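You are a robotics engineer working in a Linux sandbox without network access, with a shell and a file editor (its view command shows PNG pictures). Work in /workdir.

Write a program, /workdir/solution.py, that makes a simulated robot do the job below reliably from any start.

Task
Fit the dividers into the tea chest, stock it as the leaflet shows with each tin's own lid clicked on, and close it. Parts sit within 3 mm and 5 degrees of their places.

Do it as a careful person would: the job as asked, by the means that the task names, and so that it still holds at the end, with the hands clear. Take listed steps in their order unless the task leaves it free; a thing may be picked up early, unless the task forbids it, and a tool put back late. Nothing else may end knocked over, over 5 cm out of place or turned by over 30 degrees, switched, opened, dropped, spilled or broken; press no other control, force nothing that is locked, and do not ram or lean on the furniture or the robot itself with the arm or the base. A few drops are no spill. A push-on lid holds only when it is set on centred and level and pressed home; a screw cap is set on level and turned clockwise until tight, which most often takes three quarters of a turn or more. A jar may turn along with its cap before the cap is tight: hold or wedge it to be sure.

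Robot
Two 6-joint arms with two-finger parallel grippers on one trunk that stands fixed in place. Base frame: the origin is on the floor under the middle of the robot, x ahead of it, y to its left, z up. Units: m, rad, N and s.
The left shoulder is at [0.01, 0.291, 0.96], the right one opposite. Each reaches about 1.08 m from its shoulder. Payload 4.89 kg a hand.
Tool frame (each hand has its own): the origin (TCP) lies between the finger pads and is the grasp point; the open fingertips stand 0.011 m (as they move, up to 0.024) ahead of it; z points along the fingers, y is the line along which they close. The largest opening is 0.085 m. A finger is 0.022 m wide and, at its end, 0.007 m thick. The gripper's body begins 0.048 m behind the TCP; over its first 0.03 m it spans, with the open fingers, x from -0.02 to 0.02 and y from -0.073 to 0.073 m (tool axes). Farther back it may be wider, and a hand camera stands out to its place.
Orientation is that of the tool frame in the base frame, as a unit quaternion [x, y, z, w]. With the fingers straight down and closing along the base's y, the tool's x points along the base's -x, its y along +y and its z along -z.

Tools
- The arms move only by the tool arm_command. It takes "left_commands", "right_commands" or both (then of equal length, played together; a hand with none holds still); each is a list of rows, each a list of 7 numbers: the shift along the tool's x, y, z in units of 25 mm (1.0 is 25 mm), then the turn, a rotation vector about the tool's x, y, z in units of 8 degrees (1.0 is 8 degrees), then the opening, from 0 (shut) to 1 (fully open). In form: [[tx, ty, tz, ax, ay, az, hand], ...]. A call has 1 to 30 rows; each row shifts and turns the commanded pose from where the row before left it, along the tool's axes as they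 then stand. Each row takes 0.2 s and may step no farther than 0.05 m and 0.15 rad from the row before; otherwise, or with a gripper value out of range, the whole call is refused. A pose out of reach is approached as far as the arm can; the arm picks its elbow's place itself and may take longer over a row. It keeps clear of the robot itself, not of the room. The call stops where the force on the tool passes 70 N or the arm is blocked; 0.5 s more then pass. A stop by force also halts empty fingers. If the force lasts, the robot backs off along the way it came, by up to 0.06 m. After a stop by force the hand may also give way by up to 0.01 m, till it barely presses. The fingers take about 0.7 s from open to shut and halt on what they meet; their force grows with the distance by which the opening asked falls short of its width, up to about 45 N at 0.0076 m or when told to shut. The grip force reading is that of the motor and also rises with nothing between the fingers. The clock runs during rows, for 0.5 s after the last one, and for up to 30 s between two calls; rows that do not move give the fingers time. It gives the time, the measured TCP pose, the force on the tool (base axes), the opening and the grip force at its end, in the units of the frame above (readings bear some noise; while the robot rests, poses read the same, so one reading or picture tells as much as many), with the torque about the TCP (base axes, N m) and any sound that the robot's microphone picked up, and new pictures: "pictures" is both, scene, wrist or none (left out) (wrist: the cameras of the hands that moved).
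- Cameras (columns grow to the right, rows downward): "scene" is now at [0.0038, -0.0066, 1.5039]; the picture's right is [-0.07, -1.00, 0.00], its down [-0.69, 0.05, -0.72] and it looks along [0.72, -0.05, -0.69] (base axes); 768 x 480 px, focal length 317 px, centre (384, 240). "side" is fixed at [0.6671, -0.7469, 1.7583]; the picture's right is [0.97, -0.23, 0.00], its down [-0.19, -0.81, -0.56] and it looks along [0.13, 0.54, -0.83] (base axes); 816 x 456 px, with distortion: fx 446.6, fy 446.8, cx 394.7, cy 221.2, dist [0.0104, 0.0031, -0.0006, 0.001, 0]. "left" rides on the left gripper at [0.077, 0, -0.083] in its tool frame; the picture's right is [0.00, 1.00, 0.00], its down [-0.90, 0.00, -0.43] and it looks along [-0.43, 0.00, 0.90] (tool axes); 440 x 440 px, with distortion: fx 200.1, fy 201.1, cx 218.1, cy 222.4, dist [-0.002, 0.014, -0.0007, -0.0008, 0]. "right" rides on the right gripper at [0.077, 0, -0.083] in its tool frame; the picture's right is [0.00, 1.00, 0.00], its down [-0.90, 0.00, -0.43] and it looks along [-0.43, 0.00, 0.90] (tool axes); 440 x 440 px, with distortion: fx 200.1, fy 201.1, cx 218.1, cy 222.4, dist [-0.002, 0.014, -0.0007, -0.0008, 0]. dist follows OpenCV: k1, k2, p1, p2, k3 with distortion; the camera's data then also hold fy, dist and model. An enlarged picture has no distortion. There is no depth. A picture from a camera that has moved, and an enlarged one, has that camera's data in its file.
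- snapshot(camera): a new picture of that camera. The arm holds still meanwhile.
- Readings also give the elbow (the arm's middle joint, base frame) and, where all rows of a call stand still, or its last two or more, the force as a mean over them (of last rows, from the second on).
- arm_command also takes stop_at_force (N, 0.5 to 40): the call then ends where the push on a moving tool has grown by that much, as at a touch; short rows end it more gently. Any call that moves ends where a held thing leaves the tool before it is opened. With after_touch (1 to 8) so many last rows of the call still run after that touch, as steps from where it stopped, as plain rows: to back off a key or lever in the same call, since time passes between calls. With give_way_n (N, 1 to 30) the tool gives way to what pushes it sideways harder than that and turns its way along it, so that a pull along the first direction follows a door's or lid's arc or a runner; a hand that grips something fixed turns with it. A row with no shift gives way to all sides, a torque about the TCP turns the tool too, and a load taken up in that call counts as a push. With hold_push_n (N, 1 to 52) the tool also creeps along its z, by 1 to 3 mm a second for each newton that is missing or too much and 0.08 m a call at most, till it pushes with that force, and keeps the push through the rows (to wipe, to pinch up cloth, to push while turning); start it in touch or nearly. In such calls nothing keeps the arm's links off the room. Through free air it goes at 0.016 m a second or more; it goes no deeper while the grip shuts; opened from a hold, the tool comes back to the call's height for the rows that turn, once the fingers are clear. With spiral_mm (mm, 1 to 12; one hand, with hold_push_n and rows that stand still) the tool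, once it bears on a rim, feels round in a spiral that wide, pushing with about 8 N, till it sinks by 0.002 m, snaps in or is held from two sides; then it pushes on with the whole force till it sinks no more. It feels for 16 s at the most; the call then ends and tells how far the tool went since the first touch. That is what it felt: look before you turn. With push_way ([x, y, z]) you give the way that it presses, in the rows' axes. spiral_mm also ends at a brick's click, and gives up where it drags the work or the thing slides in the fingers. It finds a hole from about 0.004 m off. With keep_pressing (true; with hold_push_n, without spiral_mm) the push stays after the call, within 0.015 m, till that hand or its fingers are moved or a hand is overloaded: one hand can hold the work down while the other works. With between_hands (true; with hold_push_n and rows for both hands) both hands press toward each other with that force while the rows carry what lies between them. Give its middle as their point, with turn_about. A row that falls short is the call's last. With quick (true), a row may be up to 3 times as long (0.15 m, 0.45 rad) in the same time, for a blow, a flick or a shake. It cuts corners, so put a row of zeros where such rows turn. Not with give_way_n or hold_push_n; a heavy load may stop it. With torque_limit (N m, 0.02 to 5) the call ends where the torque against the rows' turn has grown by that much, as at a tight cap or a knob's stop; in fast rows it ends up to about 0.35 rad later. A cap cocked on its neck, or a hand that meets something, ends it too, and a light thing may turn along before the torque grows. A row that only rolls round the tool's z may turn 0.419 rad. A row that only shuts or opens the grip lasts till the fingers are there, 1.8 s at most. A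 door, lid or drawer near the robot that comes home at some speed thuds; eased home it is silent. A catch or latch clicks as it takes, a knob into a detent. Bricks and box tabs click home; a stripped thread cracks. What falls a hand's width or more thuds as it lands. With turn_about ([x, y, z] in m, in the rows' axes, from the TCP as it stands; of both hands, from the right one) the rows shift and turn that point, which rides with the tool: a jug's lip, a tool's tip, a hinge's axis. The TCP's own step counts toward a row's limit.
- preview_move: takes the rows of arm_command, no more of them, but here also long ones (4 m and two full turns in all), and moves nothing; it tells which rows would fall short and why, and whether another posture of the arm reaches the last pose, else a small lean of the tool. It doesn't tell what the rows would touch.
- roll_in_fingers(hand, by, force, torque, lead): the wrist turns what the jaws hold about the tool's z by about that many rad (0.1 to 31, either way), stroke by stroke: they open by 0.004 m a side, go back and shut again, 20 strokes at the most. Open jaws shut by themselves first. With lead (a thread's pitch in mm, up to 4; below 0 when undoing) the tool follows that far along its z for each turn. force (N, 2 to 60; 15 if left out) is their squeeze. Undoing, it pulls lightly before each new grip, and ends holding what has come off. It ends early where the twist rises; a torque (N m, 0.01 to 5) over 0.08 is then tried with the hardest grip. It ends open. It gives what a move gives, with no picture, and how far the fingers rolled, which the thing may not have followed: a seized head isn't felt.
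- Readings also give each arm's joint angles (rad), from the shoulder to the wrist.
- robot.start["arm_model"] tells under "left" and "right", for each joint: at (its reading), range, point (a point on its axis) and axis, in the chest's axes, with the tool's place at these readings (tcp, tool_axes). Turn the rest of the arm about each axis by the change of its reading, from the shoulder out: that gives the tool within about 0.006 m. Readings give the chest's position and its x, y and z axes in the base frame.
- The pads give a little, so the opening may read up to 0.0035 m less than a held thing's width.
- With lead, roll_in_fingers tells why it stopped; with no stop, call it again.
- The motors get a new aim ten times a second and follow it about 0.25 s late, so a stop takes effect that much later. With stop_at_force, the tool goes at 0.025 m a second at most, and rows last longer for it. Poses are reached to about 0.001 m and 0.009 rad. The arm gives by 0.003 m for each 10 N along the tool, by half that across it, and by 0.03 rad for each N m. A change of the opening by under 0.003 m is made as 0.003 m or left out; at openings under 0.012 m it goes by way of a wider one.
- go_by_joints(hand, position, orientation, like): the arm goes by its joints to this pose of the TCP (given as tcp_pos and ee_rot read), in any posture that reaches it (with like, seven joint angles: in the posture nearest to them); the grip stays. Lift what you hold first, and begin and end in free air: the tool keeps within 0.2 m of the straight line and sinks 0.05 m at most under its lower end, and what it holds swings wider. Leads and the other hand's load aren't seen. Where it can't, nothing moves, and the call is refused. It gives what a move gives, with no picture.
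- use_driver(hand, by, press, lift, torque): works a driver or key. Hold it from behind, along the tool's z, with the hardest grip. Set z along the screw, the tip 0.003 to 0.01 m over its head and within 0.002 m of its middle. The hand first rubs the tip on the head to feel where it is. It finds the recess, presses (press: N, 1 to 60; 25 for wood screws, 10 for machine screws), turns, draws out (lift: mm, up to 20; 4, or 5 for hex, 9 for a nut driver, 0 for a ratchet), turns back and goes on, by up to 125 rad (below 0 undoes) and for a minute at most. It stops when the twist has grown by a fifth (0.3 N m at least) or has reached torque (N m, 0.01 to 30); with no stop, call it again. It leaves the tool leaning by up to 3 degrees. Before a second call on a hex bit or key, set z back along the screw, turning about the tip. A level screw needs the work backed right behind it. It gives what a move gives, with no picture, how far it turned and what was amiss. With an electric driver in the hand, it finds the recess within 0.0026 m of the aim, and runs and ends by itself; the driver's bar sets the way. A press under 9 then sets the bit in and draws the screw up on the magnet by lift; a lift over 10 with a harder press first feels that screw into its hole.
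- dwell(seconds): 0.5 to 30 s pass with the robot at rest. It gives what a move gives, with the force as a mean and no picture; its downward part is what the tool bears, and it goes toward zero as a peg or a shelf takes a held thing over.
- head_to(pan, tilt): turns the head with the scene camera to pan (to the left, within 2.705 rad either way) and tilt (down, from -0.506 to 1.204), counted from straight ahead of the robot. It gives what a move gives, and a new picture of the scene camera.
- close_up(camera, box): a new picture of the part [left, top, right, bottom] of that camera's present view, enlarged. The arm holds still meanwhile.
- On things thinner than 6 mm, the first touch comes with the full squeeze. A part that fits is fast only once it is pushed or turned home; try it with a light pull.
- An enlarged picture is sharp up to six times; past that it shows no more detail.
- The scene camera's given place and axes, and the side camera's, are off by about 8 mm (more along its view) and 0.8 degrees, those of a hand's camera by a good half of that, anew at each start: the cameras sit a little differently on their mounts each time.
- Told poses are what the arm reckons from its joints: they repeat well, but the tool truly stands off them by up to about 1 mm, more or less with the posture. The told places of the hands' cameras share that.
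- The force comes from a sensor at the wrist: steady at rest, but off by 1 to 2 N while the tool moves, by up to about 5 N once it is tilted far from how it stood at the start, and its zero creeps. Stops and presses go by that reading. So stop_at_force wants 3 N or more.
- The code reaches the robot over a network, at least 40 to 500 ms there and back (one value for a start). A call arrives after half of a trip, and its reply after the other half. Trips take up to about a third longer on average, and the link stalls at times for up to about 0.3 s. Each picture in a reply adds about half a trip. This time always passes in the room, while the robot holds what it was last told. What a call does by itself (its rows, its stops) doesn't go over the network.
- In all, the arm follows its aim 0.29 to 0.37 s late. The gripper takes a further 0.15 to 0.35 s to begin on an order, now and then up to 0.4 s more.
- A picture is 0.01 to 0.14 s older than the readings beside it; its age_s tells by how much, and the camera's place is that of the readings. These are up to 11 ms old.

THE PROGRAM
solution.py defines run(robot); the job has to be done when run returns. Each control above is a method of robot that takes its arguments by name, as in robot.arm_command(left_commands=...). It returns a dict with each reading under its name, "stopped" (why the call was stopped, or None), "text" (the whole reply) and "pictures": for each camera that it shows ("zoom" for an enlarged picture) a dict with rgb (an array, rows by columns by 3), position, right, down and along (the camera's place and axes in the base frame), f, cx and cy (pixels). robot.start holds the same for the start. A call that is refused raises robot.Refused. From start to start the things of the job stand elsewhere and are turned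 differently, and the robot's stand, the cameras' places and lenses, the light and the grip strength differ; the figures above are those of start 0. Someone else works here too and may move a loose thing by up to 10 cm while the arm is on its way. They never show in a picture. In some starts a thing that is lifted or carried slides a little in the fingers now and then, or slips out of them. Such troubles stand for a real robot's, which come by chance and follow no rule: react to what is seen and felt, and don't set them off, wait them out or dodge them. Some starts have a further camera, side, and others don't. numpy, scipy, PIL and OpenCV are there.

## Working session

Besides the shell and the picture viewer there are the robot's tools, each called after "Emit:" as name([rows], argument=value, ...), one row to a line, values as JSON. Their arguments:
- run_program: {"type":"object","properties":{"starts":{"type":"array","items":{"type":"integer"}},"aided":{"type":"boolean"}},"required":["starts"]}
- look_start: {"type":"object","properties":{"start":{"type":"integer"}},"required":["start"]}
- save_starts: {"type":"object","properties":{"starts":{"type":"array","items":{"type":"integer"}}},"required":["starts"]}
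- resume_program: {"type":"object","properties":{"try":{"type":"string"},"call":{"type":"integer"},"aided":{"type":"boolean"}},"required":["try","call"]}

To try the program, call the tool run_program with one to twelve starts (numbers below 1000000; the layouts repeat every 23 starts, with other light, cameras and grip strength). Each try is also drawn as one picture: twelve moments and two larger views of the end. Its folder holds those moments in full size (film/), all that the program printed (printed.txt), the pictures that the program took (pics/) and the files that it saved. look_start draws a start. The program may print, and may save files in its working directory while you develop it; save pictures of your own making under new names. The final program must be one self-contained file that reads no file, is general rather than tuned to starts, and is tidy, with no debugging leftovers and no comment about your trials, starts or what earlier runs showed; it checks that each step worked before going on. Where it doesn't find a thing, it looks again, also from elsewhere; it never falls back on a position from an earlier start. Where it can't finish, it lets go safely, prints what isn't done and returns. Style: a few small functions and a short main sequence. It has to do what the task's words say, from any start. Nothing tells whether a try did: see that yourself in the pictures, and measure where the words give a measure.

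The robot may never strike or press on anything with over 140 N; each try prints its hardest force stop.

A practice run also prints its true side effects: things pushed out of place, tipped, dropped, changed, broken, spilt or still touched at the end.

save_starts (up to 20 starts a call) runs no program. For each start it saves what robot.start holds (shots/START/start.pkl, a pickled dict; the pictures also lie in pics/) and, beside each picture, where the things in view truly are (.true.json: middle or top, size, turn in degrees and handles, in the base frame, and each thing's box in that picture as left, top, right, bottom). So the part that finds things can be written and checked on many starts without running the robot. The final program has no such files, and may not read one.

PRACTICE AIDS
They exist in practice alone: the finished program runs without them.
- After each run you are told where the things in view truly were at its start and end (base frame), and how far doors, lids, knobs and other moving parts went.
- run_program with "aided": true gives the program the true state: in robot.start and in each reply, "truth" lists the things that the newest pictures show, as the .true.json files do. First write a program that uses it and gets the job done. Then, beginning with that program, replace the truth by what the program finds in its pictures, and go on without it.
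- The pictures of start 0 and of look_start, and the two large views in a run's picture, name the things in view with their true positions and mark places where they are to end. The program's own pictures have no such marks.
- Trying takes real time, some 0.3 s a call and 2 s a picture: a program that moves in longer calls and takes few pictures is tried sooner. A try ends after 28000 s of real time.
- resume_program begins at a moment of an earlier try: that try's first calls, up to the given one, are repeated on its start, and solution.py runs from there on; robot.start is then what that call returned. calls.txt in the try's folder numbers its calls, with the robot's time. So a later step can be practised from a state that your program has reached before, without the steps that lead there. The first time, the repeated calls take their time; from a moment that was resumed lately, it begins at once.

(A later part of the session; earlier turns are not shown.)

View /tmp/a.png

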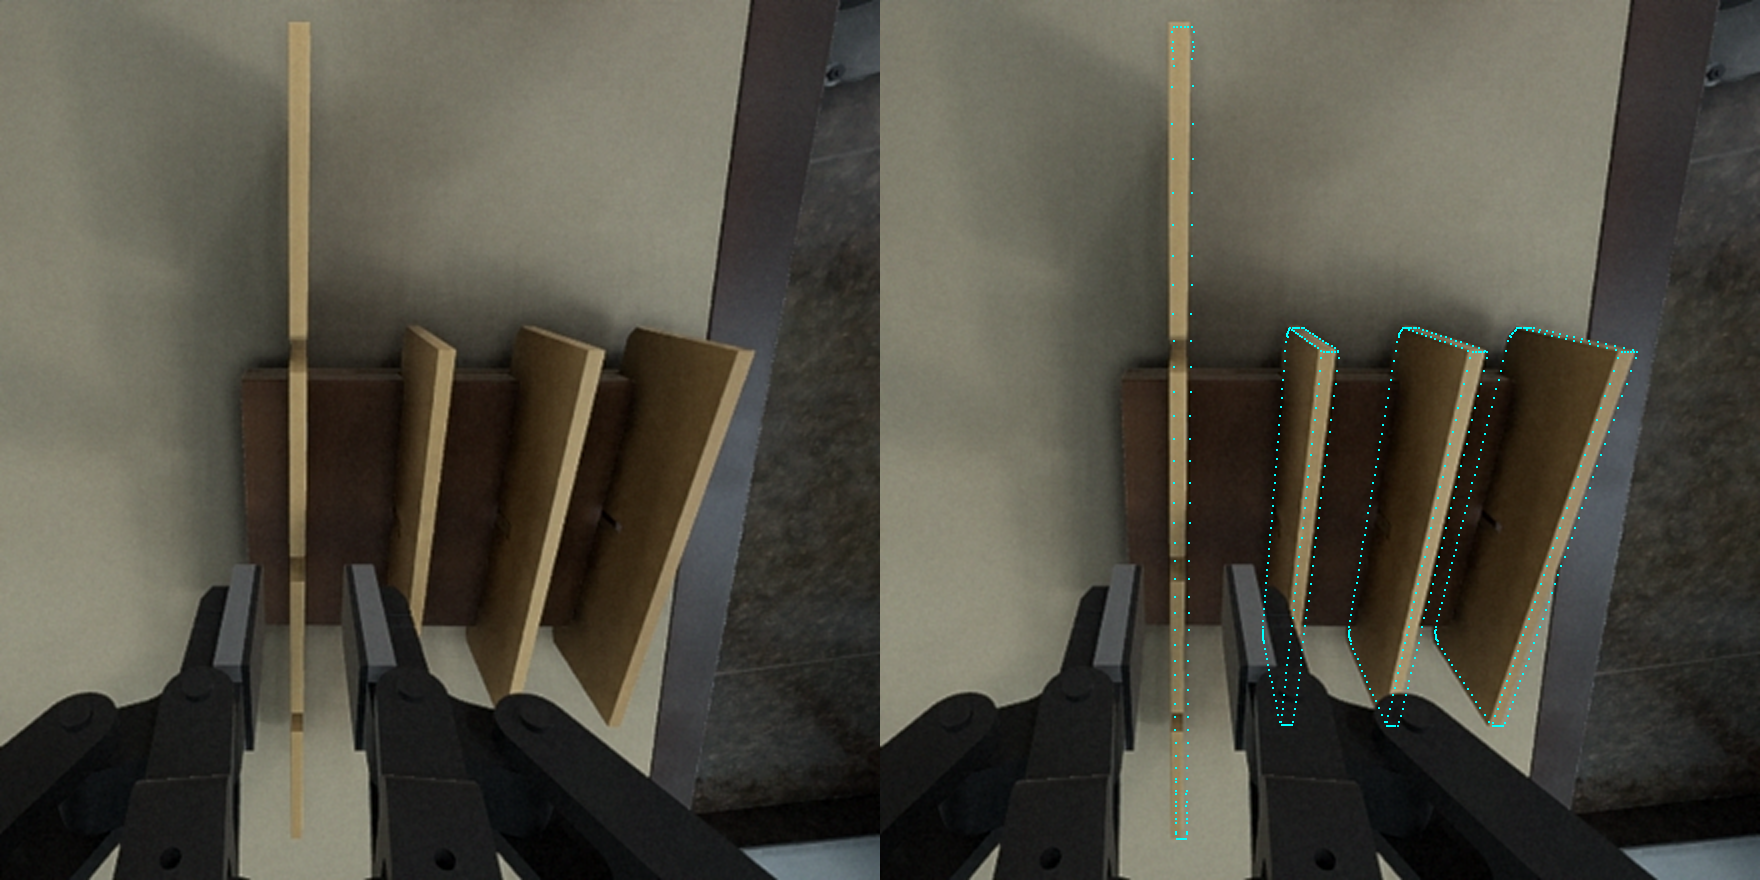

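```bash
cd /workdir; ls; wc -l src/*; cat build.sh
```

```text
__pycache__
build.sh
dev
old
pics
runs
shots
solution.py
src
start0
   94 src/p1_geometry.py
  193 src/p2_things.py
  365 src/p3_vision.py
  250 src/p4_arm.py
  267 src/p5_bench.py
  146 src/p6_plan.py
  309 src/p7_job.py
 1624 total
#!/bin/bash
# build.sh [final | STATEFILE [recover(0/1) [limit]]]
cd /workdir
cat src/p*.py > solution.py
if [ "$1" != final ]; then
  cat dev/hook.py >> solution.py
  echo "RESUME, RECOVER, LIMIT = '${1:+/workdir/$1}', ${2:-0}, ${3:-99}" >> solution.py
fi
python3 -m py_compile solution.py && wc -l solution.py
```

```bash
cd /workdir; cat src/p1*.py src/p2*.py
```

```text
"""Fits the dividers into the tea chest, stocks it as the leaflet shows and closes it.

Lengths are in mm, with z counted from the table top. Poses are 4 x 4 matrices.
"""
from dataclasses import dataclass, field
from functools import lru_cache
from itertools import chain

import cv2
import numpy as np
from scipy.ndimage import grey_dilation
from scipy.optimize import least_squares, linear_sum_assignment
from scipy.spatial.transform import Rotation

TABLE_TOP = np.array([0.0, 0.0, 740.0])
X, Y, Z = np.eye(3)
DEG = np.pi / 180
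RANDOM = np.random.default_rng(0)


class Trouble(Exception):
    """A step did not go as planned."""


class NoRoom(Trouble):
    """The hand cannot get at a thing."""


# ---------------------------------------------------------------- geometry

def pose(at=(0, 0, 0), turn=(0, 0, 0)):
    """One pose or many, from places and rotation vectors."""
    at, turn = np.broadcast_arrays(np.asarray(at, float), np.asarray(turn, float))
    T = np.zeros(at.shape[:-1] + (4, 4))
    T[..., :3, :3] = Rotation.from_rotvec(turn.reshape(-1, 3).copy()).as_matrix().reshape(at.shape + (3,))
    T[..., :3, 3], T[..., 3, 3] = at, 1
    return T


def spin(axis, degrees):
    return pose(turn=np.multiply.outer(np.asarray(degrees) * DEG, axis))


def raised(T, height):
    return pose(np.multiply.outer(height, Z)) @ T


def carried(T, points):
    """The points as they lie at each of the poses."""
    return points @ np.swapaxes(T[..., :3, :3], -1, -2) + T[..., None, :3, 3]


def turn_between(A, B):
    """The rotation vector from pose A to pose B, in A's axes."""
    return Rotation.from_matrix(np.swapaxes(A[..., :3, :3], -1, -2) @ B[..., :3, :3]).as_rotvec()


def gap(A, B):
    """The distance between two poses, and the angle in degrees."""
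    return length((A - B)[..., :3, 3]), np.arccos(np.clip(((A * B)[..., :3, :3].sum((-1, -2)) - 1) / 2, -1, 1)) / DEG


def slope(v):
    """The angle of a direction from straight up, in degrees."""
    return np.arccos(np.clip(v[..., 2], -1, 1)) / DEG


def unit(v):
    return v / np.maximum(np.linalg.norm(v, axis=-1, keepdims=True), 1e-9)


def length(v):
    return np.linalg.norm(v, axis=-1)


def grid(*axes):
    return np.stack(np.meshgrid(*axes, indexing='ij'), -1).reshape(-1, len(axes))


def spread(low, high, step):
    """Even steps from low to high, both included."""
    return np.linspace(low, high, int(np.ceil(abs(high - low) / step)) + 1)


def shell(xs, ys, zs, step):
    """Points on the faces of a box."""
    points = grid(*(spread(*span, step) for span in (xs, ys, zs)))
    return points[((points == points.min(0)) | (points == points.max(0))).any(1)]


inv = np.linalg.inv
DOWN = spin(Y, 180)


# ---------------------------------------------------------------- the things

class Part:
    """A box, or a cylinder about z, with points on its edges and faces. bevel cuts off a box's corners at -y."""

    def __init__(self, size, at=(0, 0, 0), round=False, turn=(0, 0, 0), bevel=0):
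        self.half, self.round, self.pose = np.array(size) / 2, round, pose(at, turn)
        angles = np.arange(0, 360, 10) if round else np.arange(45, 360, 90)
        ring = spin(Z, angles)[:, :3, 0] * self.half * (1 if round else np.sqrt(2))
        if bevel:
            ring = ring[[0, 1, 2, 2, 3, 3]] + bevel * np.array([0 * X, 0 * X, Y, X, -X, Y])
        sides = np.roll(ring, -1, 0) - ring
        up = self.half[2] * Z
        corners = np.concatenate([ring + up, ring - up])
        normals = np.concatenate([unit(np.cross(sides, Z)), [Z, -Z]])
        lines = [(a + h, d) for a, d in zip(ring, sides) for h in (up, -up)]
        lines += [] if round else [(a - up, 2 * up) for a in ring]
        step = np.clip(max(size) / 40, 2.5, 6)
        edges = [(a + t * d, unit(d)) for a, d in lines for t in middles(length(d), min(step, np.inf if round else length(d) / 6))]
        self.corners, self.normals = carried(self.pose, corners), normals @ self.pose[:3, :3].T
        self.offsets = (self.corners @ self.normals.T).max(0)
        self.edges = carried(self.pose, np.array([e[0] for e in edges]))
        self.tangents = np.array([e[1] for e in edges]) @ self.pose[:3, :3].T

    def faces(self, step):
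        """Points spread over the faces, and their normals scaled by the area they stand for."""
        points, areas = [], []
        for axis in ((2,) if self.round else (0, 1, 2)):
            spans = [middles(2 * h, step) * 2 * h - h if i != axis else [-h, h] for i, h in enumerate(self.half)]
            face = grid(*spans)
            area = np.sign(face) * np.eye(3)[axis] * 8 * self.half.prod() / self.half[axis] / len(face)
            inside = length(face[:, :2]) < (self.half[0] if self.round else np.inf)
            points, areas = points + [face[inside]], areas + [area[inside]]
        if self.round:
            girth, height = 2 * np.pi * self.half[0], 2 * self.half[2]
            angle, z = grid(360 * middles(girth, step), height * (middles(height, step) - 0.5)).T
            out = spin(Z, angle)[:, :3, 0]
            points, areas = points + [out * self.half[0] + np.outer(z, Z)], areas + [out * girth * height / len(z)]
        return carried(self.pose, np.concatenate(points)), np.concatenate(areas) @ self.pose[:3, :3].T

    def contours(self, eye):
        """Edge points and their tangents, with a cylinder's flanks as they show from the eye."""
        if not self.round:
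            return self.edges, self.tangents
        x, y, _ = carried(inv(self.pose), eye[None])[0]
        flank = np.arccos(min(1, self.half[0] / np.hypot(x, y)))
        angle, z = grid(np.arctan2(y, x) + np.array([-flank, flank]), middles(2 * self.half[2], 3) * 2 - 1).T
        points = carried(self.pose, np.column_stack([np.cos(angle), np.sin(angle), z]) * self.half)
        return np.concatenate([self.edges, points]), np.concatenate([self.tangents, 0 * points + self.pose[:3, 2]])

    def holds(self, points, grow):
        return (points @ self.normals.T < self.offsets + grow).all(-1)

    def hides(self, eye, points, grow):
        """Which points lie in or behind this part as seen from the eye."""
        room, rate = self.offsets + grow - self.normals @ eye, (points - eye) @ self.normals.T
        crossing = room / np.where(abs(rate) < 1e-9, 1e-9, rate)
        return np.where(rate < 0, crossing, 0).max(1) < np.minimum(np.where(rate >= 0, crossing, 1).min(1), 1)


def middles(span, step):
    """The middles of the equal pieces of a span, as shares of it."""
    count = int(np.ceil(span / step - 1e-6))
    return (np.arange(count) + 0.5) / count


def ring(radius, z):
    return spin(Z, np.arange(0, 360, 15))[:, :3, 0] * radius + z * Z


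@dataclass(eq=False)
class Jaws:
    """Two faces for the fingers to close on, across y once they are turned by one of the turns.

    xs and zs are the ranges that the pads can touch, and places the xs to try. The grip is asked to close by squeeze.
    """
    width: float
    xs: tuple
    zs: tuple
    places: tuple
    turns: np.ndarray = field(default_factory=pose)
    squeeze: float = 9


class Shape:
    """A kind of thing.

    parts are solid, hull is what has its colour and outline what shows edges. paint names the points of the hull
    that have another colour, and shows the parts that could be mistaken for a thing of another colour. twins are
    the turns that change nothing, rests the ways it can lie and flips the turns that only its marks tell apart:
    points on a mark, points beside it and the way they face. It may be let go as high as drop over its place.
    """

    def __init__(self, parts, step=15, hull=None, outline=None, paint=None, shows=None, twins=(0, 180),
                 rests=(0,), flips=(), marks=None, jaws=(), drop=1):
        self.parts, self.outline, self.shows = parts, outline or parts, shows or {}
        self.flips, self.marks, self.jaws, self.drop = flips, marks, jaws, drop
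        self.corners = np.concatenate([part.corners for part in parts])
        self.top = parts[0].corners[parts[0].corners[:, 2] > parts[0].corners[:, 2].max() - 0.1]
        self.twins, self.rests = spin(Z, twins), self.standing(spin(X, rests))
        self.radius = length(self.corners).max()
        self.skin, self.areas = map(np.concatenate, zip(*(part.faces(step) for part in hull or parts)))
        self.paint = paint(self.skin) if paint else np.full(len(self.skin), '')

    def standing(self, T):
        """The poses raised or lowered till the shape touches the table."""
        return raised(T, -carried(T, self.corners)[..., 2].min(-1))


def chest_shape():
    walls = [Part((250, 11, 74), s * 61.5 * Y) for s in (1, -1)] + [Part((11, 112, 74), s * 119.5 * X) for s in (1, -1)]
    label, on_label = Part((84, 4, 28), (0, -67, 2)), grid([-34, -28, 28, 34], [-67.5], [-6, -3, 7, 10])
    return Shape([Part((250, 134, 8), -33 * Z)] + walls, 15, [BOX], [BOX, Part((228, 112, 66), 4 * Z)],
                 lambda p: np.where((abs(p[:, :2]) < (114, 56)).all(1), 'stock', ''),
                 {'yellow': [label], 'tan': [label]}, flips=[spin(Z, 180)],
                 marks=(on_label, on_label + np.outer(np.sign(on_label[:, 0]), 20 * X), -Y))


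def cover_shape():
    slab, knob = Part((250, 134, 10), -8 * Z), Part((24, 24, 12), 11 * Z, round=True)
    frame = [Part((250, 19, 10), (0, y, -8)) for y in (-57.5, 57.5)] + [Part((20, 96, 10), (x, 0, -8)) for x in (-115, 0, 115)]
    cleats = [Part((8, 110, 4), (x, 0, -15)) for x in (-109, 109)]
    return Shape([slab, knob] + cleats, 12, frame + [knob], [slab, knob], lambda p: np.where(p[:, 2] > 0, 'yellow', ''),
                 {'white': [slab], 'yellow': [knob]}, jaws=[Jaws(24, (0, 0), (5, 17), [0], spin(Z, range(0, 180, 15)))])


def leaflet_shape():
    def board(y, height):
        return Part((420, height, 1), (SLANT @ pose(y * Y))[:3, 3], turn=60 * DEG * X)

    def paint(points):
        on_sheet = carried(inv(SLANT), points)[:, None, :2]
        dark = (abs(on_sheet - [(-133, 68), (0, -100), (133, -103)]) < [(36, 20), (42, 24), (58, 32)]).all(2).any(1)
        return np.where(dark, 'wood', '')

    parts = [board(y, 30) for y in range(-135, 136, 30)] + [Part((420, 180, 6), (0, 15, 3))]
    return Shape(parts, 18, [board(0, 300)], [board(0, 300)], paint, {'wood': parts, 'tan': parts}, twins=[0])


def divider_shape(span, slots, slot_z, places):
    on_slot = grid(slots, [-2], slot_z + np.array([-4, 0, 4]))
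    return Shape([Part((span, 44, 4), turn=90 * DEG * X, bevel=3)], 8, rests=(0, 90), flips=[spin(X, 180)],
                 marks=(on_slot, on_slot + 9 * X, -Y),
                 jaws=[Jaws(4, (-55, 55), (-22, 22), places), Jaws(44, (-50, 50), (-2, 2), [-29, 29], spin(X, 90))])


def rack_shape(members):
    """The rack with the dividers that stand in it."""
    plates = [Part(2 * part.half, at, turn=90 * DEG * X, bevel=3) for part, at in members]
    return Shape([RACK_BASE] + plates, 10, plates or None, plates or None, twins=[0])


def room_shape(near, right, far):
    """What stands around a table with these edges: the cabinet at its right and the wall behind it."""
    parts = [Part((600, 200, 200), (far - 240, right - 190, 100)), Part((60, 1700, 600), (far + 40, 50, 300))]
    return Shape(parts, 200, shows={'wood': [Part((30, 1700, 40), (near - 20, 50, -20))]})


BOX, RACK_BASE, SLANT = Part((250, 134, 74)), Part((90, 142, 20), 10 * Z), pose(136 * Z) @ spin(X, 60)
CHEST, COVER, LEAFLET = chest_shape(), cover_shape(), leaflet_shape()
LONG, SHORT = divider_shape(234, [-58, 0, 58], 13, [-29, 0, 29]), divider_shape(118, [0], -13, [-29, 29])
TIN_BODY = Part((46, 46, 55.8), round=True)
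TIN = Shape([TIN_BODY], 6, outline=[TIN_BODY, Part((44, 44, 0.01), 27.9 * Z, round=True)],
            paint=lambda p: np.where(p[:, 2] > 27.8, 'tea', ''),
            twins=range(0, 360, 15), rests=(0, 90, 180), jaws=[Jaws(46, (0, 0), (-28, 28), (-7, -3.5, 0, 3.5, 7))], drop=18)
LID = Shape([Part((50.4, 50.4, 10.7), round=True)], 5, twins=range(0, 360, 15), flips=[spin(X, 180)],
            jaws=[Jaws(51.5, (0, 0), (-5.5, 4.5), (-8, -4, 0, 4, 8))], drop=20)
CARTON = Shape([Part((48.7, 48.7, 59.6))], 7, twins=range(0, 360, 90), rests=(0, 90), flips=[spin(X, 180)],
               marks=(ring(12.5, 29.8), ring(17, 29.8), Z),
               jaws=[Jaws(49, (-24, 24), (-30, 30), range(-12, 13, 4), squeeze=2.7)], drop=32)
RACK_SLOTS, CELLS = [(0, y, 28) for y in (51, 17, -17, -51)], (-87, -29, 29, 87)
TIN_COLOURS, CARTON_COLOURS = ('red', 'yellow', 'green', 'blue'), ('white', 'orange', 'teal', 'purple')


@dataclass(eq=False)
class Thing:
    """pose is None till it has been seen; host is what it sits in; seat is its place in the chest's frame."""
    name: str
    shape: Shape
    colour: str = ''
    pose: np.ndarray = None
    host: 'Thing' = None
    seat: np.ndarray = None

    @property
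    def at(self):
        return self.pose[:3, 3]

    @property
    def corners(self):
        return carried(self.pose, self.shape.corners)
```

```bash
cd /workdir; cat src/p3*.py
```

```text
# ---------------------------------------------------------------- seeing

# Colours against the table's, in logarithms: red - green, blue - green, brightness.
PALETTE = {'table': [(0, 0, 0), (0, 0, -0.4)],
           'white': [(-0.07, 0.13, 0.85), (-0.07, 0.14, 0.45), (-0.05, 0.09, 0.1)],
           'dark': [(-0.06, 0.12, -1.0), (0.03, 0.08, -1.3)],
           'wood': [(0.24, -0.11, -0.45), (0.24, -0.11, -0.9), (0.36, -0.32, -0.85), (0.37, -0.3, -1.4)],
           'tan': [(0.12, -0.2, 0.1), (0.13, -0.23, -0.25), (0.15, -0.26, -0.65)],
           'tea': [(0.11, 0.07, -0.75), (-0.17, -0.22, -0.65)],
           'red': [(1.05, -0.03, -0.85), (0.9, 0.12, -0.45), (0.55, 0.03, -0.55)],
           'yellow': [(0.12, -1.15, -0.25), (0.1, -0.75, -0.2)],
           'green': [(-0.62, -0.35, -0.65), (-0.37, -0.17, -0.3)],
           'blue': [(-0.5, 0.69, -0.55), (-0.25, 0.5, -0.5)],
           'orange': [(0.54, -0.74, -0.4), (0.47, -0.48, -0.1), (0.32, -0.22, 0.15)],
           'teal': [(-0.85, 0.19, -0.4), (-0.48, 0.13, -0.45), (-0.27, 0.07, -0.55)],
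           'purple': [(0.26, 0.74, -0.35), (0.15, 0.45, -0.35)]}
COLOURS = list(PALETTE)
ANY_WAY = (1, 1, 1), (1, 1, 1)


def camera_pose(picture):
    axes = np.array([picture[name] for name in ('right', 'down', 'along')]).T
    return pose(1000 * np.asarray(picture['position']) - TABLE_TOP, Rotation.from_matrix(axes).as_rotvec())


def colour_shares(shades):
    """How likely each colour of the palette is, for pixels given against the table's colour."""
    red, green, blue = np.moveaxis(np.log(shades + 0.1), -1, 0)
    a, b, light = red - green, blue - green, (red + green + blue) / 3 - 0.1
    likelihoods = []
    for samples in PALETTE.values():
        total = 0
        for a0, b0, light0 in samples:
            depth = np.hypot(a0, b0)
            c, s = np.float32((a0 / depth, b0 / depth) if depth else (1, 0))
            along, across = np.float32((0.03 + 0.15 * depth, 0.03 + 0.06 * depth))
            miss = ((c * a + s * b - float(depth)) / along) ** 2 + ((c * b - s * a) / across) ** 2
            total = total + (1 + (miss + ((light - light0) / 0.28) ** 2) / 8) ** -5.5 / (along * across)
        likelihoods.append(total)
    return np.array(likelihoods) / np.sum(likelihoods, 0)


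class View:
    """A picture with its camera, and the parts of the hand that may be in the way."""

    def __init__(self, picture, eye, blockers=()):
        self.eye, self.told, self.blockers = eye, camera_pose(picture), list(blockers)
        self.f, self.centre = picture['f'], np.array([picture['cx'], picture['cy']]) - 0.5
        self.rgb = np.asarray(picture['rgb'], np.float32)
        self.size = np.array(self.rgb.shape[1::-1])
        self.tones = cv2.GaussianBlur(self.rgb, (0, 0), 0.8)
        self.shares = None

    @property
    def pose(self):
        return self.told @ self.eye.error

    def project(self, points):
        q = (points - self.pose[:3, 3]) @ self.pose[:3, :3]
        return self.f * q[..., :2] / np.maximum(q[..., 2:], 1) + self.centre

    def inside(self, pixels, border=0):
        return ((pixels >= border) & (pixels <= self.size - 1 - border)).all(-1)

    def onto(self, pixels, height):
        """Where the pixels' rays meet a level plane."""
        rays = np.column_stack([(pixels - self.centre) / self.f, np.ones(len(pixels))]) @ self.pose[:3, :3].T
        return self.pose[:3, 3] + rays * ((height - self.pose[2, 3]) / np.minimum(rays[:, 2], -1e-3))[:, None]

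    def share(self, colour):
        if self.shares is None:
            self.shares = colour_shares(cv2.GaussianBlur(self.rgb, (0, 0), 1) / self.eye.table)
        return self.shares[COLOURS.index(colour)]

    def evidence(self, colour, others):
        """1 where the colour shows, -1 on the bare table, a little under 0 where something else does."""
        if colour == 'tea':
            return sum(map(self.share, ('tea', 'wood', 'tan', 'dark', 'green'))) - 0.3 - 0.7 * self.share('table')
        if colour == 'stock':
            return 0.3 + 0.7 * self.share('wood') - 1.3 * self.share('table')
        taken = np.zeros(self.rgb.shape[:2], np.uint8)
        for thing in others:
            for part in thing.shape.parts if thing.colour == colour else thing.shape.shows.get(colour, []):
                pixels = np.clip(self.project(carried(thing.pose, part.corners)), -9999, 9999)
                cv2.fillConvexPoly(taken, cv2.convexHull(pixels.astype(np.int32)), 1)
        taken = cv2.dilate(taken, np.ones((5, 5)))
        return 1.3 * self.share(colour) * (1 - taken) - 0.3 - 0.7 * self.share('table')

    def hidden(self, points, things, grow):
        """Which points lie behind the things or the hand."""
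        hidden = np.zeros(len(points), bool)
        for thing in list(things) + self.blockers:
            local = carried(inv(thing.pose), np.vstack([self.pose[:3, 3], points]))
            for part in thing.shape.parts:
                hidden |= part.hides(local[0], local[1:], grow)
        return hidden


class Eye:
    """A camera on the head or on a hand, with its mounting error and the table's colour as it sees it."""

    def __init__(self, robot, name, arm=None):
        self.robot, self.name, self.arm, self.picture = robot, name, arm, robot.start['pictures'][name]
        self.mount = inv(arm.pose) @ camera_pose(self.picture) if arm else None
        self.error, self.table = np.eye(4), None
        self.trust, self.blur = (1, 0.6) if arm else (0.25, 1)

    def look(self, points, blockers=()):
        """A picture enlarged around the points."""
        camera = self.arm.pose @ self.mount if self.arm else camera_pose(self.picture)
        q = carried(inv(camera @ self.error), points)
        size = np.array(self.picture['rgb'].shape[1::-1])
        pixels = q[:, :2] / np.maximum(q[:, 2:], 10) * self.picture['f'] + (self.picture['cx'], self.picture['cy'])
        low, high = np.clip(pixels.min(0), 0, size), np.clip(pixels.max(0), 0, size)
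        half = np.clip(((high - low) / size).max(), 1 / 6, 1) * size / 2
        middle = np.clip((low + high) / 2, half, size - half)
        reply = self.robot.close_up(camera=self.name, box=[round(v) for v in (*(middle - half), *(middle + half))])
        return View(reply['pictures']['zoom'], self, blockers)


def pick(image, pixels):
    """The image between its pixels; 0 outside it."""
    flat = pixels.reshape(-1, 2).astype(np.float32)
    maps = np.resize(flat, (len(flat) // 1000 + 1, 1000, 2))
    values = cv2.remap(image, maps, None, cv2.INTER_LINEAR).reshape(-1, *image.shape[2:])
    return values[:len(flat)].reshape(pixels.shape[:-1] + image.shape[2:])


def freedom(shape, shifts=(1, 1, 0), turns=(0, 0, 1), axes=np.eye(4)):
    """The ways a thing may move, as a matrix that maps unit steps to shifts and turns of about 1 mm."""
    R, none = axes[:3, :3], np.zeros((3, 3))
    return np.block([[R * shifts, none], [none, R * turns / shape.radius]])


def nudged(T, twist):
    """Poses shifted, and turned about their own origins, in the table's axes."""
    moved = pose(turn=twist[..., 3:]) @ T
    moved[..., :3, 3] = T[..., :3, 3] + twist[..., :3]
    return moved


def shift(shape, A, B):
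    """Roughly how far a thing's points move between two poses."""
    distance, angle = gap(A, B)
    return distance + 0.6 * shape.radius * angle * DEG


def colour_fit(thing, views, others, at=None):
    """A function that scores poses by the area of the right colour that they cover, and gives the area in view.

    With a pose at, what the other things would hide there is left out.
    """
    shape, layers = thing.shape, []
    for view in views:
        free = True if at is None else ~view.hidden(carried(at, shape.skin), others, 0)
        layers += [(view, free & (shape.paint == paint), view.evidence(paint or thing.colour, others if at is None else []))
                   for paint in np.unique(shape.paint) if (free & (shape.paint == paint)).any()]

    def score(T):
        total, seen = 0, 0
        for view, chosen, evidence in layers:
            eye = (inv(T) @ view.pose)[..., None, :3, 3]
            areas = np.maximum((unit(eye - shape.skin[chosen]) * shape.areas[chosen]).sum(-1), 0)
            pixels = view.project(carried(T, shape.skin[chosen]))
            total, seen = total + (areas * pick(evidence, pixels)).sum(-1), seen + (areas * view.inside(pixels)).sum(-1)
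        return total, seen
    return score


def climb(score, seeds, ways, stride, finest=0.5):
    """Improves the best seeds by random steps that shrink; gives the best pose and its score."""
    poses, scores = seeds, np.concatenate([score(some) for some in np.array_split(seeds, 1 + len(seeds) // 700)])
    for count, size in zip(np.geomspace(30, 3, 12).astype(int), np.geomspace(stride, finest, 12)):
        poses = poses[np.argsort(-scores)[:count]]
        twists = size * RANDOM.standard_normal((len(poses), 240 // len(poses), 6)) @ ways.T
        twists[:, 0] = 0
        tries = nudged(poses[:, None], twists)
        results = score(tries)
        poses, scores = tries[np.arange(len(poses)), results.argmax(1)], results.max(1)
    return poses[scores.argmax()], scores.max()


class Edges:
    """Points on a thing's edges at pose T, with the picture's contrast within reach (mm) across them."""

    def __init__(self, view, thing, T, others, reach):
        eye = (inv(T) @ view.pose)[:3, 3]
        points, tangents = map(np.concatenate, zip(*(part.contours(eye) for part in thing.shape.outline)))
        world = carried(T, points)
        pixels = view.project(world)
        keep = view.inside(pixels, 6) & ~view.hidden(world, others, 1)
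        keep &= ~np.any([part.hides(eye, points, -0.3) for part in thing.shape.parts], 0)
        self.view, self.points, self.pixels = view, points[keep], pixels[keep]
        self.scales = ((world[keep] - view.pose[:3, 3]) @ view.pose[:3, 2]) / view.f
        along = unit(view.project(carried(T, self.points + tangents[keep])) - self.pixels)
        self.normals = along[:, ::-1] * (1, -1)
        self.span = int(min(reach / self.scales.min(initial=9), 60)) + 4
        strips = self.pixels[:, None, None] + np.arange(-4, 5, 2)[:, None] * along[:, None, None] \
            + np.arange(-self.span, self.span + 1)[:, None, None] * self.normals[:, None, None]
        tones = pick(view.tones, strips).mean(2)
        contrast = length(np.diff(tones, axis=1)) / (25 + tones.mean((1, 2)))[:, None]
        before, peak, after = contrast[:, :-2], contrast[:, 1:-1], contrast[:, 2:]
        apex = (after - before) / np.maximum(4 * peak - 2 * after - 2 * before, 1e-6)
        self.places = np.arange(1.5 - self.span, self.span - 1) + np.clip(apex, -0.5, 0.5)
        self.peaks = np.where((peak >= before) & (peak > after), peak ** 2 / (peak ** 2 + 0.06 ** 2), 0)
        blur = max(1, view.eye.blur / self.scales.min(initial=9))
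        bell = -0.5 * (np.arange(-int(3 * blur), int(3 * blur) + 1) / blur) ** 2
        self.ridges = np.exp(grey_dilation(np.log(self.peaks + 1e-6), structure=bell[None])) if keep.any() else self.peaks

    def offsets(self, T):
        return ((self.view.project(carried(T, self.points)) - self.pixels) * self.normals).sum(-1)

    def score(self, T):
        column = np.clip(np.rint(self.offsets(T) + self.span - 1.5), 0, 2 * self.span - 3).astype(int)
        return self.ridges[np.arange(len(self.points)), column].sum(-1)

    def misses(self, T, spread):
        """How far (mm) each point is from the edge it fits best, and how well it does."""
        misses = (self.offsets(T)[:, None] - self.places) * self.scales[:, None]
        worth = self.peaks * np.exp(-0.5 * misses ** 2 / (spread ** 2 + 0.25 * self.scales[:, None] ** 2))
        best = np.arange(len(misses)), worth.argmax(1)
        return misses[best], worth[best]

    def rates(self, T):
        """How the misses change with a twist of the thing."""
        C, world = self.view.pose, carried(T, self.points)
        q = (world - C[:3, 3]) @ C[:3, :3]
        g = np.column_stack([self.normals, -(self.normals * q[:, :2]).sum(1) / q[:, 2]]) @ C[:3, :3].T
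        return np.hstack([g, np.cross(world - T[:3, 3], g)])


def adjust(T, edges, ways, stiffness):
    """Moves the pose till the edges agree best, against a spring that holds it where it was."""
    start, moved = T, np.zeros(6)
    for spread in (1.5, 1, 0.7, 0.5, 0.4, 0.4):
        normal, pull = (1 + stiffness) * np.eye(6), -stiffness * moved
        for e in edges:
            (misses, weights), rates = e.misses(T, spread), e.rates(T) @ ways
            weighted = rates.T * weights * e.view.eye.trust
            normal, pull = normal + weighted @ rates, pull - weighted @ misses
        moved += np.linalg.solve(normal, pull)
        T = nudged(start, ways @ moved)
    return T


def refine(thing, T, views, others, ways, reach=4, loyalty=0):
    """Fits the pose to the edges in the views; gives it and how well the edges then agree (0 to 1).

    The pose jumps only where that brings more than loyalty points onto edges.
    """
    start = T

    def score(U):
        moved = shift(thing.shape, start, U)
        return sum(e.score(U) * e.view.eye.trust ** 0.5 for e in edges) - 0.1 * moved - loyalty * np.minimum(moved / 2.5, 1)

    if reach:
        edges = [Edges(view, thing, T, others, 2 * reach) for view in views]
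        seeds = nudged(T, np.linspace(0, 0.6 * reach, 600)[:, None] * RANDOM.standard_normal((600, 6)) @ ways.T)
        T, _ = climb(score, seeds, ways, reach / 3, 0.15)
    edges = [Edges(view, thing, T, others, 3) for view in views]
    T = adjust(T, edges, ways, loyalty / 2)
    agreement = np.concatenate([e.misses(T, 0.5)[1] for e in edges])
    return T, agreement.sum() / max(len(agreement), 30)


def solve_mounts(T, sightings):
    """Finds the cameras' mounting errors and the chest's pose from where each view saw it; gives the worst miss too."""
    eyes = list({id(view.eye): view.eye for view, _ in sightings}.values())
    play = np.array([6, 6, 10, 0.01, 0.01, 0.01])
    points = grid(spread(-125, 125, 50), spread(-67, 67, 50), (-37, 37))
    seen = np.array([carried(inv(view.pose) @ U, points) for view, U in sightings])
    weights = np.array([view.inside(view.project(carried(U, points))) for view, U in sightings])[..., None]

    def misses(x):
        chest = nudged(T, np.array([x[0], x[1], 0, 0, 0, x[2] / 100]))
        errors = [pose(e[:3], e[3:]) for e in x[3:].reshape(-1, 6) * play]
        q = np.array([carried(inv(view.told @ errors[eyes.index(view.eye)]) @ chest, points) for view, _ in sightings])
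        return weights * (q * seen[..., 2:] / q[..., 2:] - seen), chest, errors

    x = least_squares(lambda x: np.r_[misses(x)[0].ravel(), 0.7 * x[3:]], np.zeros(3 + 6 * len(eyes))).x
    left, chest, errors = misses(x)
    for eye, error in zip(eyes, errors):
        eye.error = error
    return chest, length(left).mean(1).max()


def search(thing, views, others, allowed, rest):
    """The pose, lying as rest does, that fits the thing's colour best; None where the colour does not show."""
    fit, seeds = colour_fit(thing, views, others), []
    for view in views:
        pixels = np.argwhere(view.evidence(thing.colour, others) > 0.4)[:, ::-1]
        if len(pixels) > 10:
            places = view.onto(RANDOM.choice(pixels, 20000), (rest @ pose(thing.shape.skin.mean(0)))[2, 3]) * (1, 1, 0)
            seeds += list(places[allowed(places)][:int(25 * thing.shape.radius) // len(views)])
    if not seeds:
        return None
    seeds = pose(seeds) @ spin(Z, RANDOM.uniform(0, 360, len(seeds))) @ rest
    return climb(lambda T: fit(T)[0] - 1e6 * ~allowed(T[..., :3, 3]), seeds, freedom(thing.shape), 4 + thing.shape.radius / 8)[0]


def search_freely(thing, views, others, allowed, rest):
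    """Like search, for a thing that may lean or lie on others; it takes views from several sides."""
    shape, fit, points = thing.shape, colour_fit(thing, views, others), [np.zeros((0, 3))]
    evidence = [view.evidence(thing.colour, others) for view in views]
    for view, image in zip(views, evidence):
        if len(pixels := np.argwhere(image > 0.4)[:, ::-1]) > 10:
            points.append(view.onto(RANDOM.choice(pixels, 6000), RANDOM.uniform(0, 125, 6000)))
    points = np.concatenate(points)
    points = points[allowed(points)]
    if len(points) < 20:
        return None
    support = sum(pick(image, view.project(points)) for view, image in zip(views, evidence))
    points = RANDOM.choice(points[np.argsort(-support)[:len(points) // 6]], 3000)
    seeds = spin(Z, RANDOM.uniform(0, 360, 3000)) @ pose(turn=RANDOM.normal(0, (0.45, min(0.45, 20 / shape.radius), 0), (3000, 3))) @ rest
    seeds = pose(points) @ seeds @ pose(-RANDOM.choice(shape.skin, 3000) * 0.8)

    def score(T):
        sunk = np.maximum(-carried(T, shape.corners)[..., 2].min(-1), 0)
        return fit(T)[0] - 100 * sunk
    ways = freedom(shape, *ANY_WAY)
    best = climb(score, seeds, ways, 3 + shape.radius / 12, 1)[0]
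    return climb(score, nudged(best, RANDOM.normal(0, 3, (300, 6)) @ ways.T), ways, 2, 0.3)[0]


@dataclass
class Sighting:
    """A pose with the share of its outline that has the right colour, and the agreement of its edges."""
    pose: np.ndarray
    fill: float
    edges: float

    @property
    def worth(self):
        return self.fill + self.edges

    @property
    def sure(self):
        return self.fill > 0.1 and self.edges > 0.4 and self.worth > 0.8

    @property
    def clear(self):
        return self.fill > 0.35 and self.edges > 0.7


def sighting(thing, T, views, others, ways, reach=4, loyalty=0):
    T, edges = refine(thing, T, views, others, ways, reach, loyalty)
    score, area = colour_fit(thing, views, others, T)(T)
    return Sighting(T, score / max(area, 100), edges)


def mark_votes(thing, views, others):
    """For the thing's pose and its flips: whether the marks show where they then would be; 0 where out of sight."""
    on, beside, facing = thing.shape.marks
    votes = np.zeros(1 + len(thing.shape.flips))
    for i, T in enumerate([thing.pose] + [thing.pose @ flip for flip in thing.shape.flips]):
        for view in views:
            spots = carried(T, np.stack([on, beside]))
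            pixels, slant = view.project(spots), unit(view.pose[:3, 3] - spots[0]) @ T[:3, :3] @ facing
            seen = (slant > 0.1) & (view.inside(pixels, 2) & ~view.hidden(spots.reshape(-1, 3), others, 2).reshape(2, -1)).all(0)
            marked, plain = np.log(pick(view.tones, pixels) + 8)
            votes[i] += (seen * np.minimum(3 * slant, 1) * np.clip(length(marked - plain) / 0.22 - 1, -1, 1)).mean()
    return votes
```

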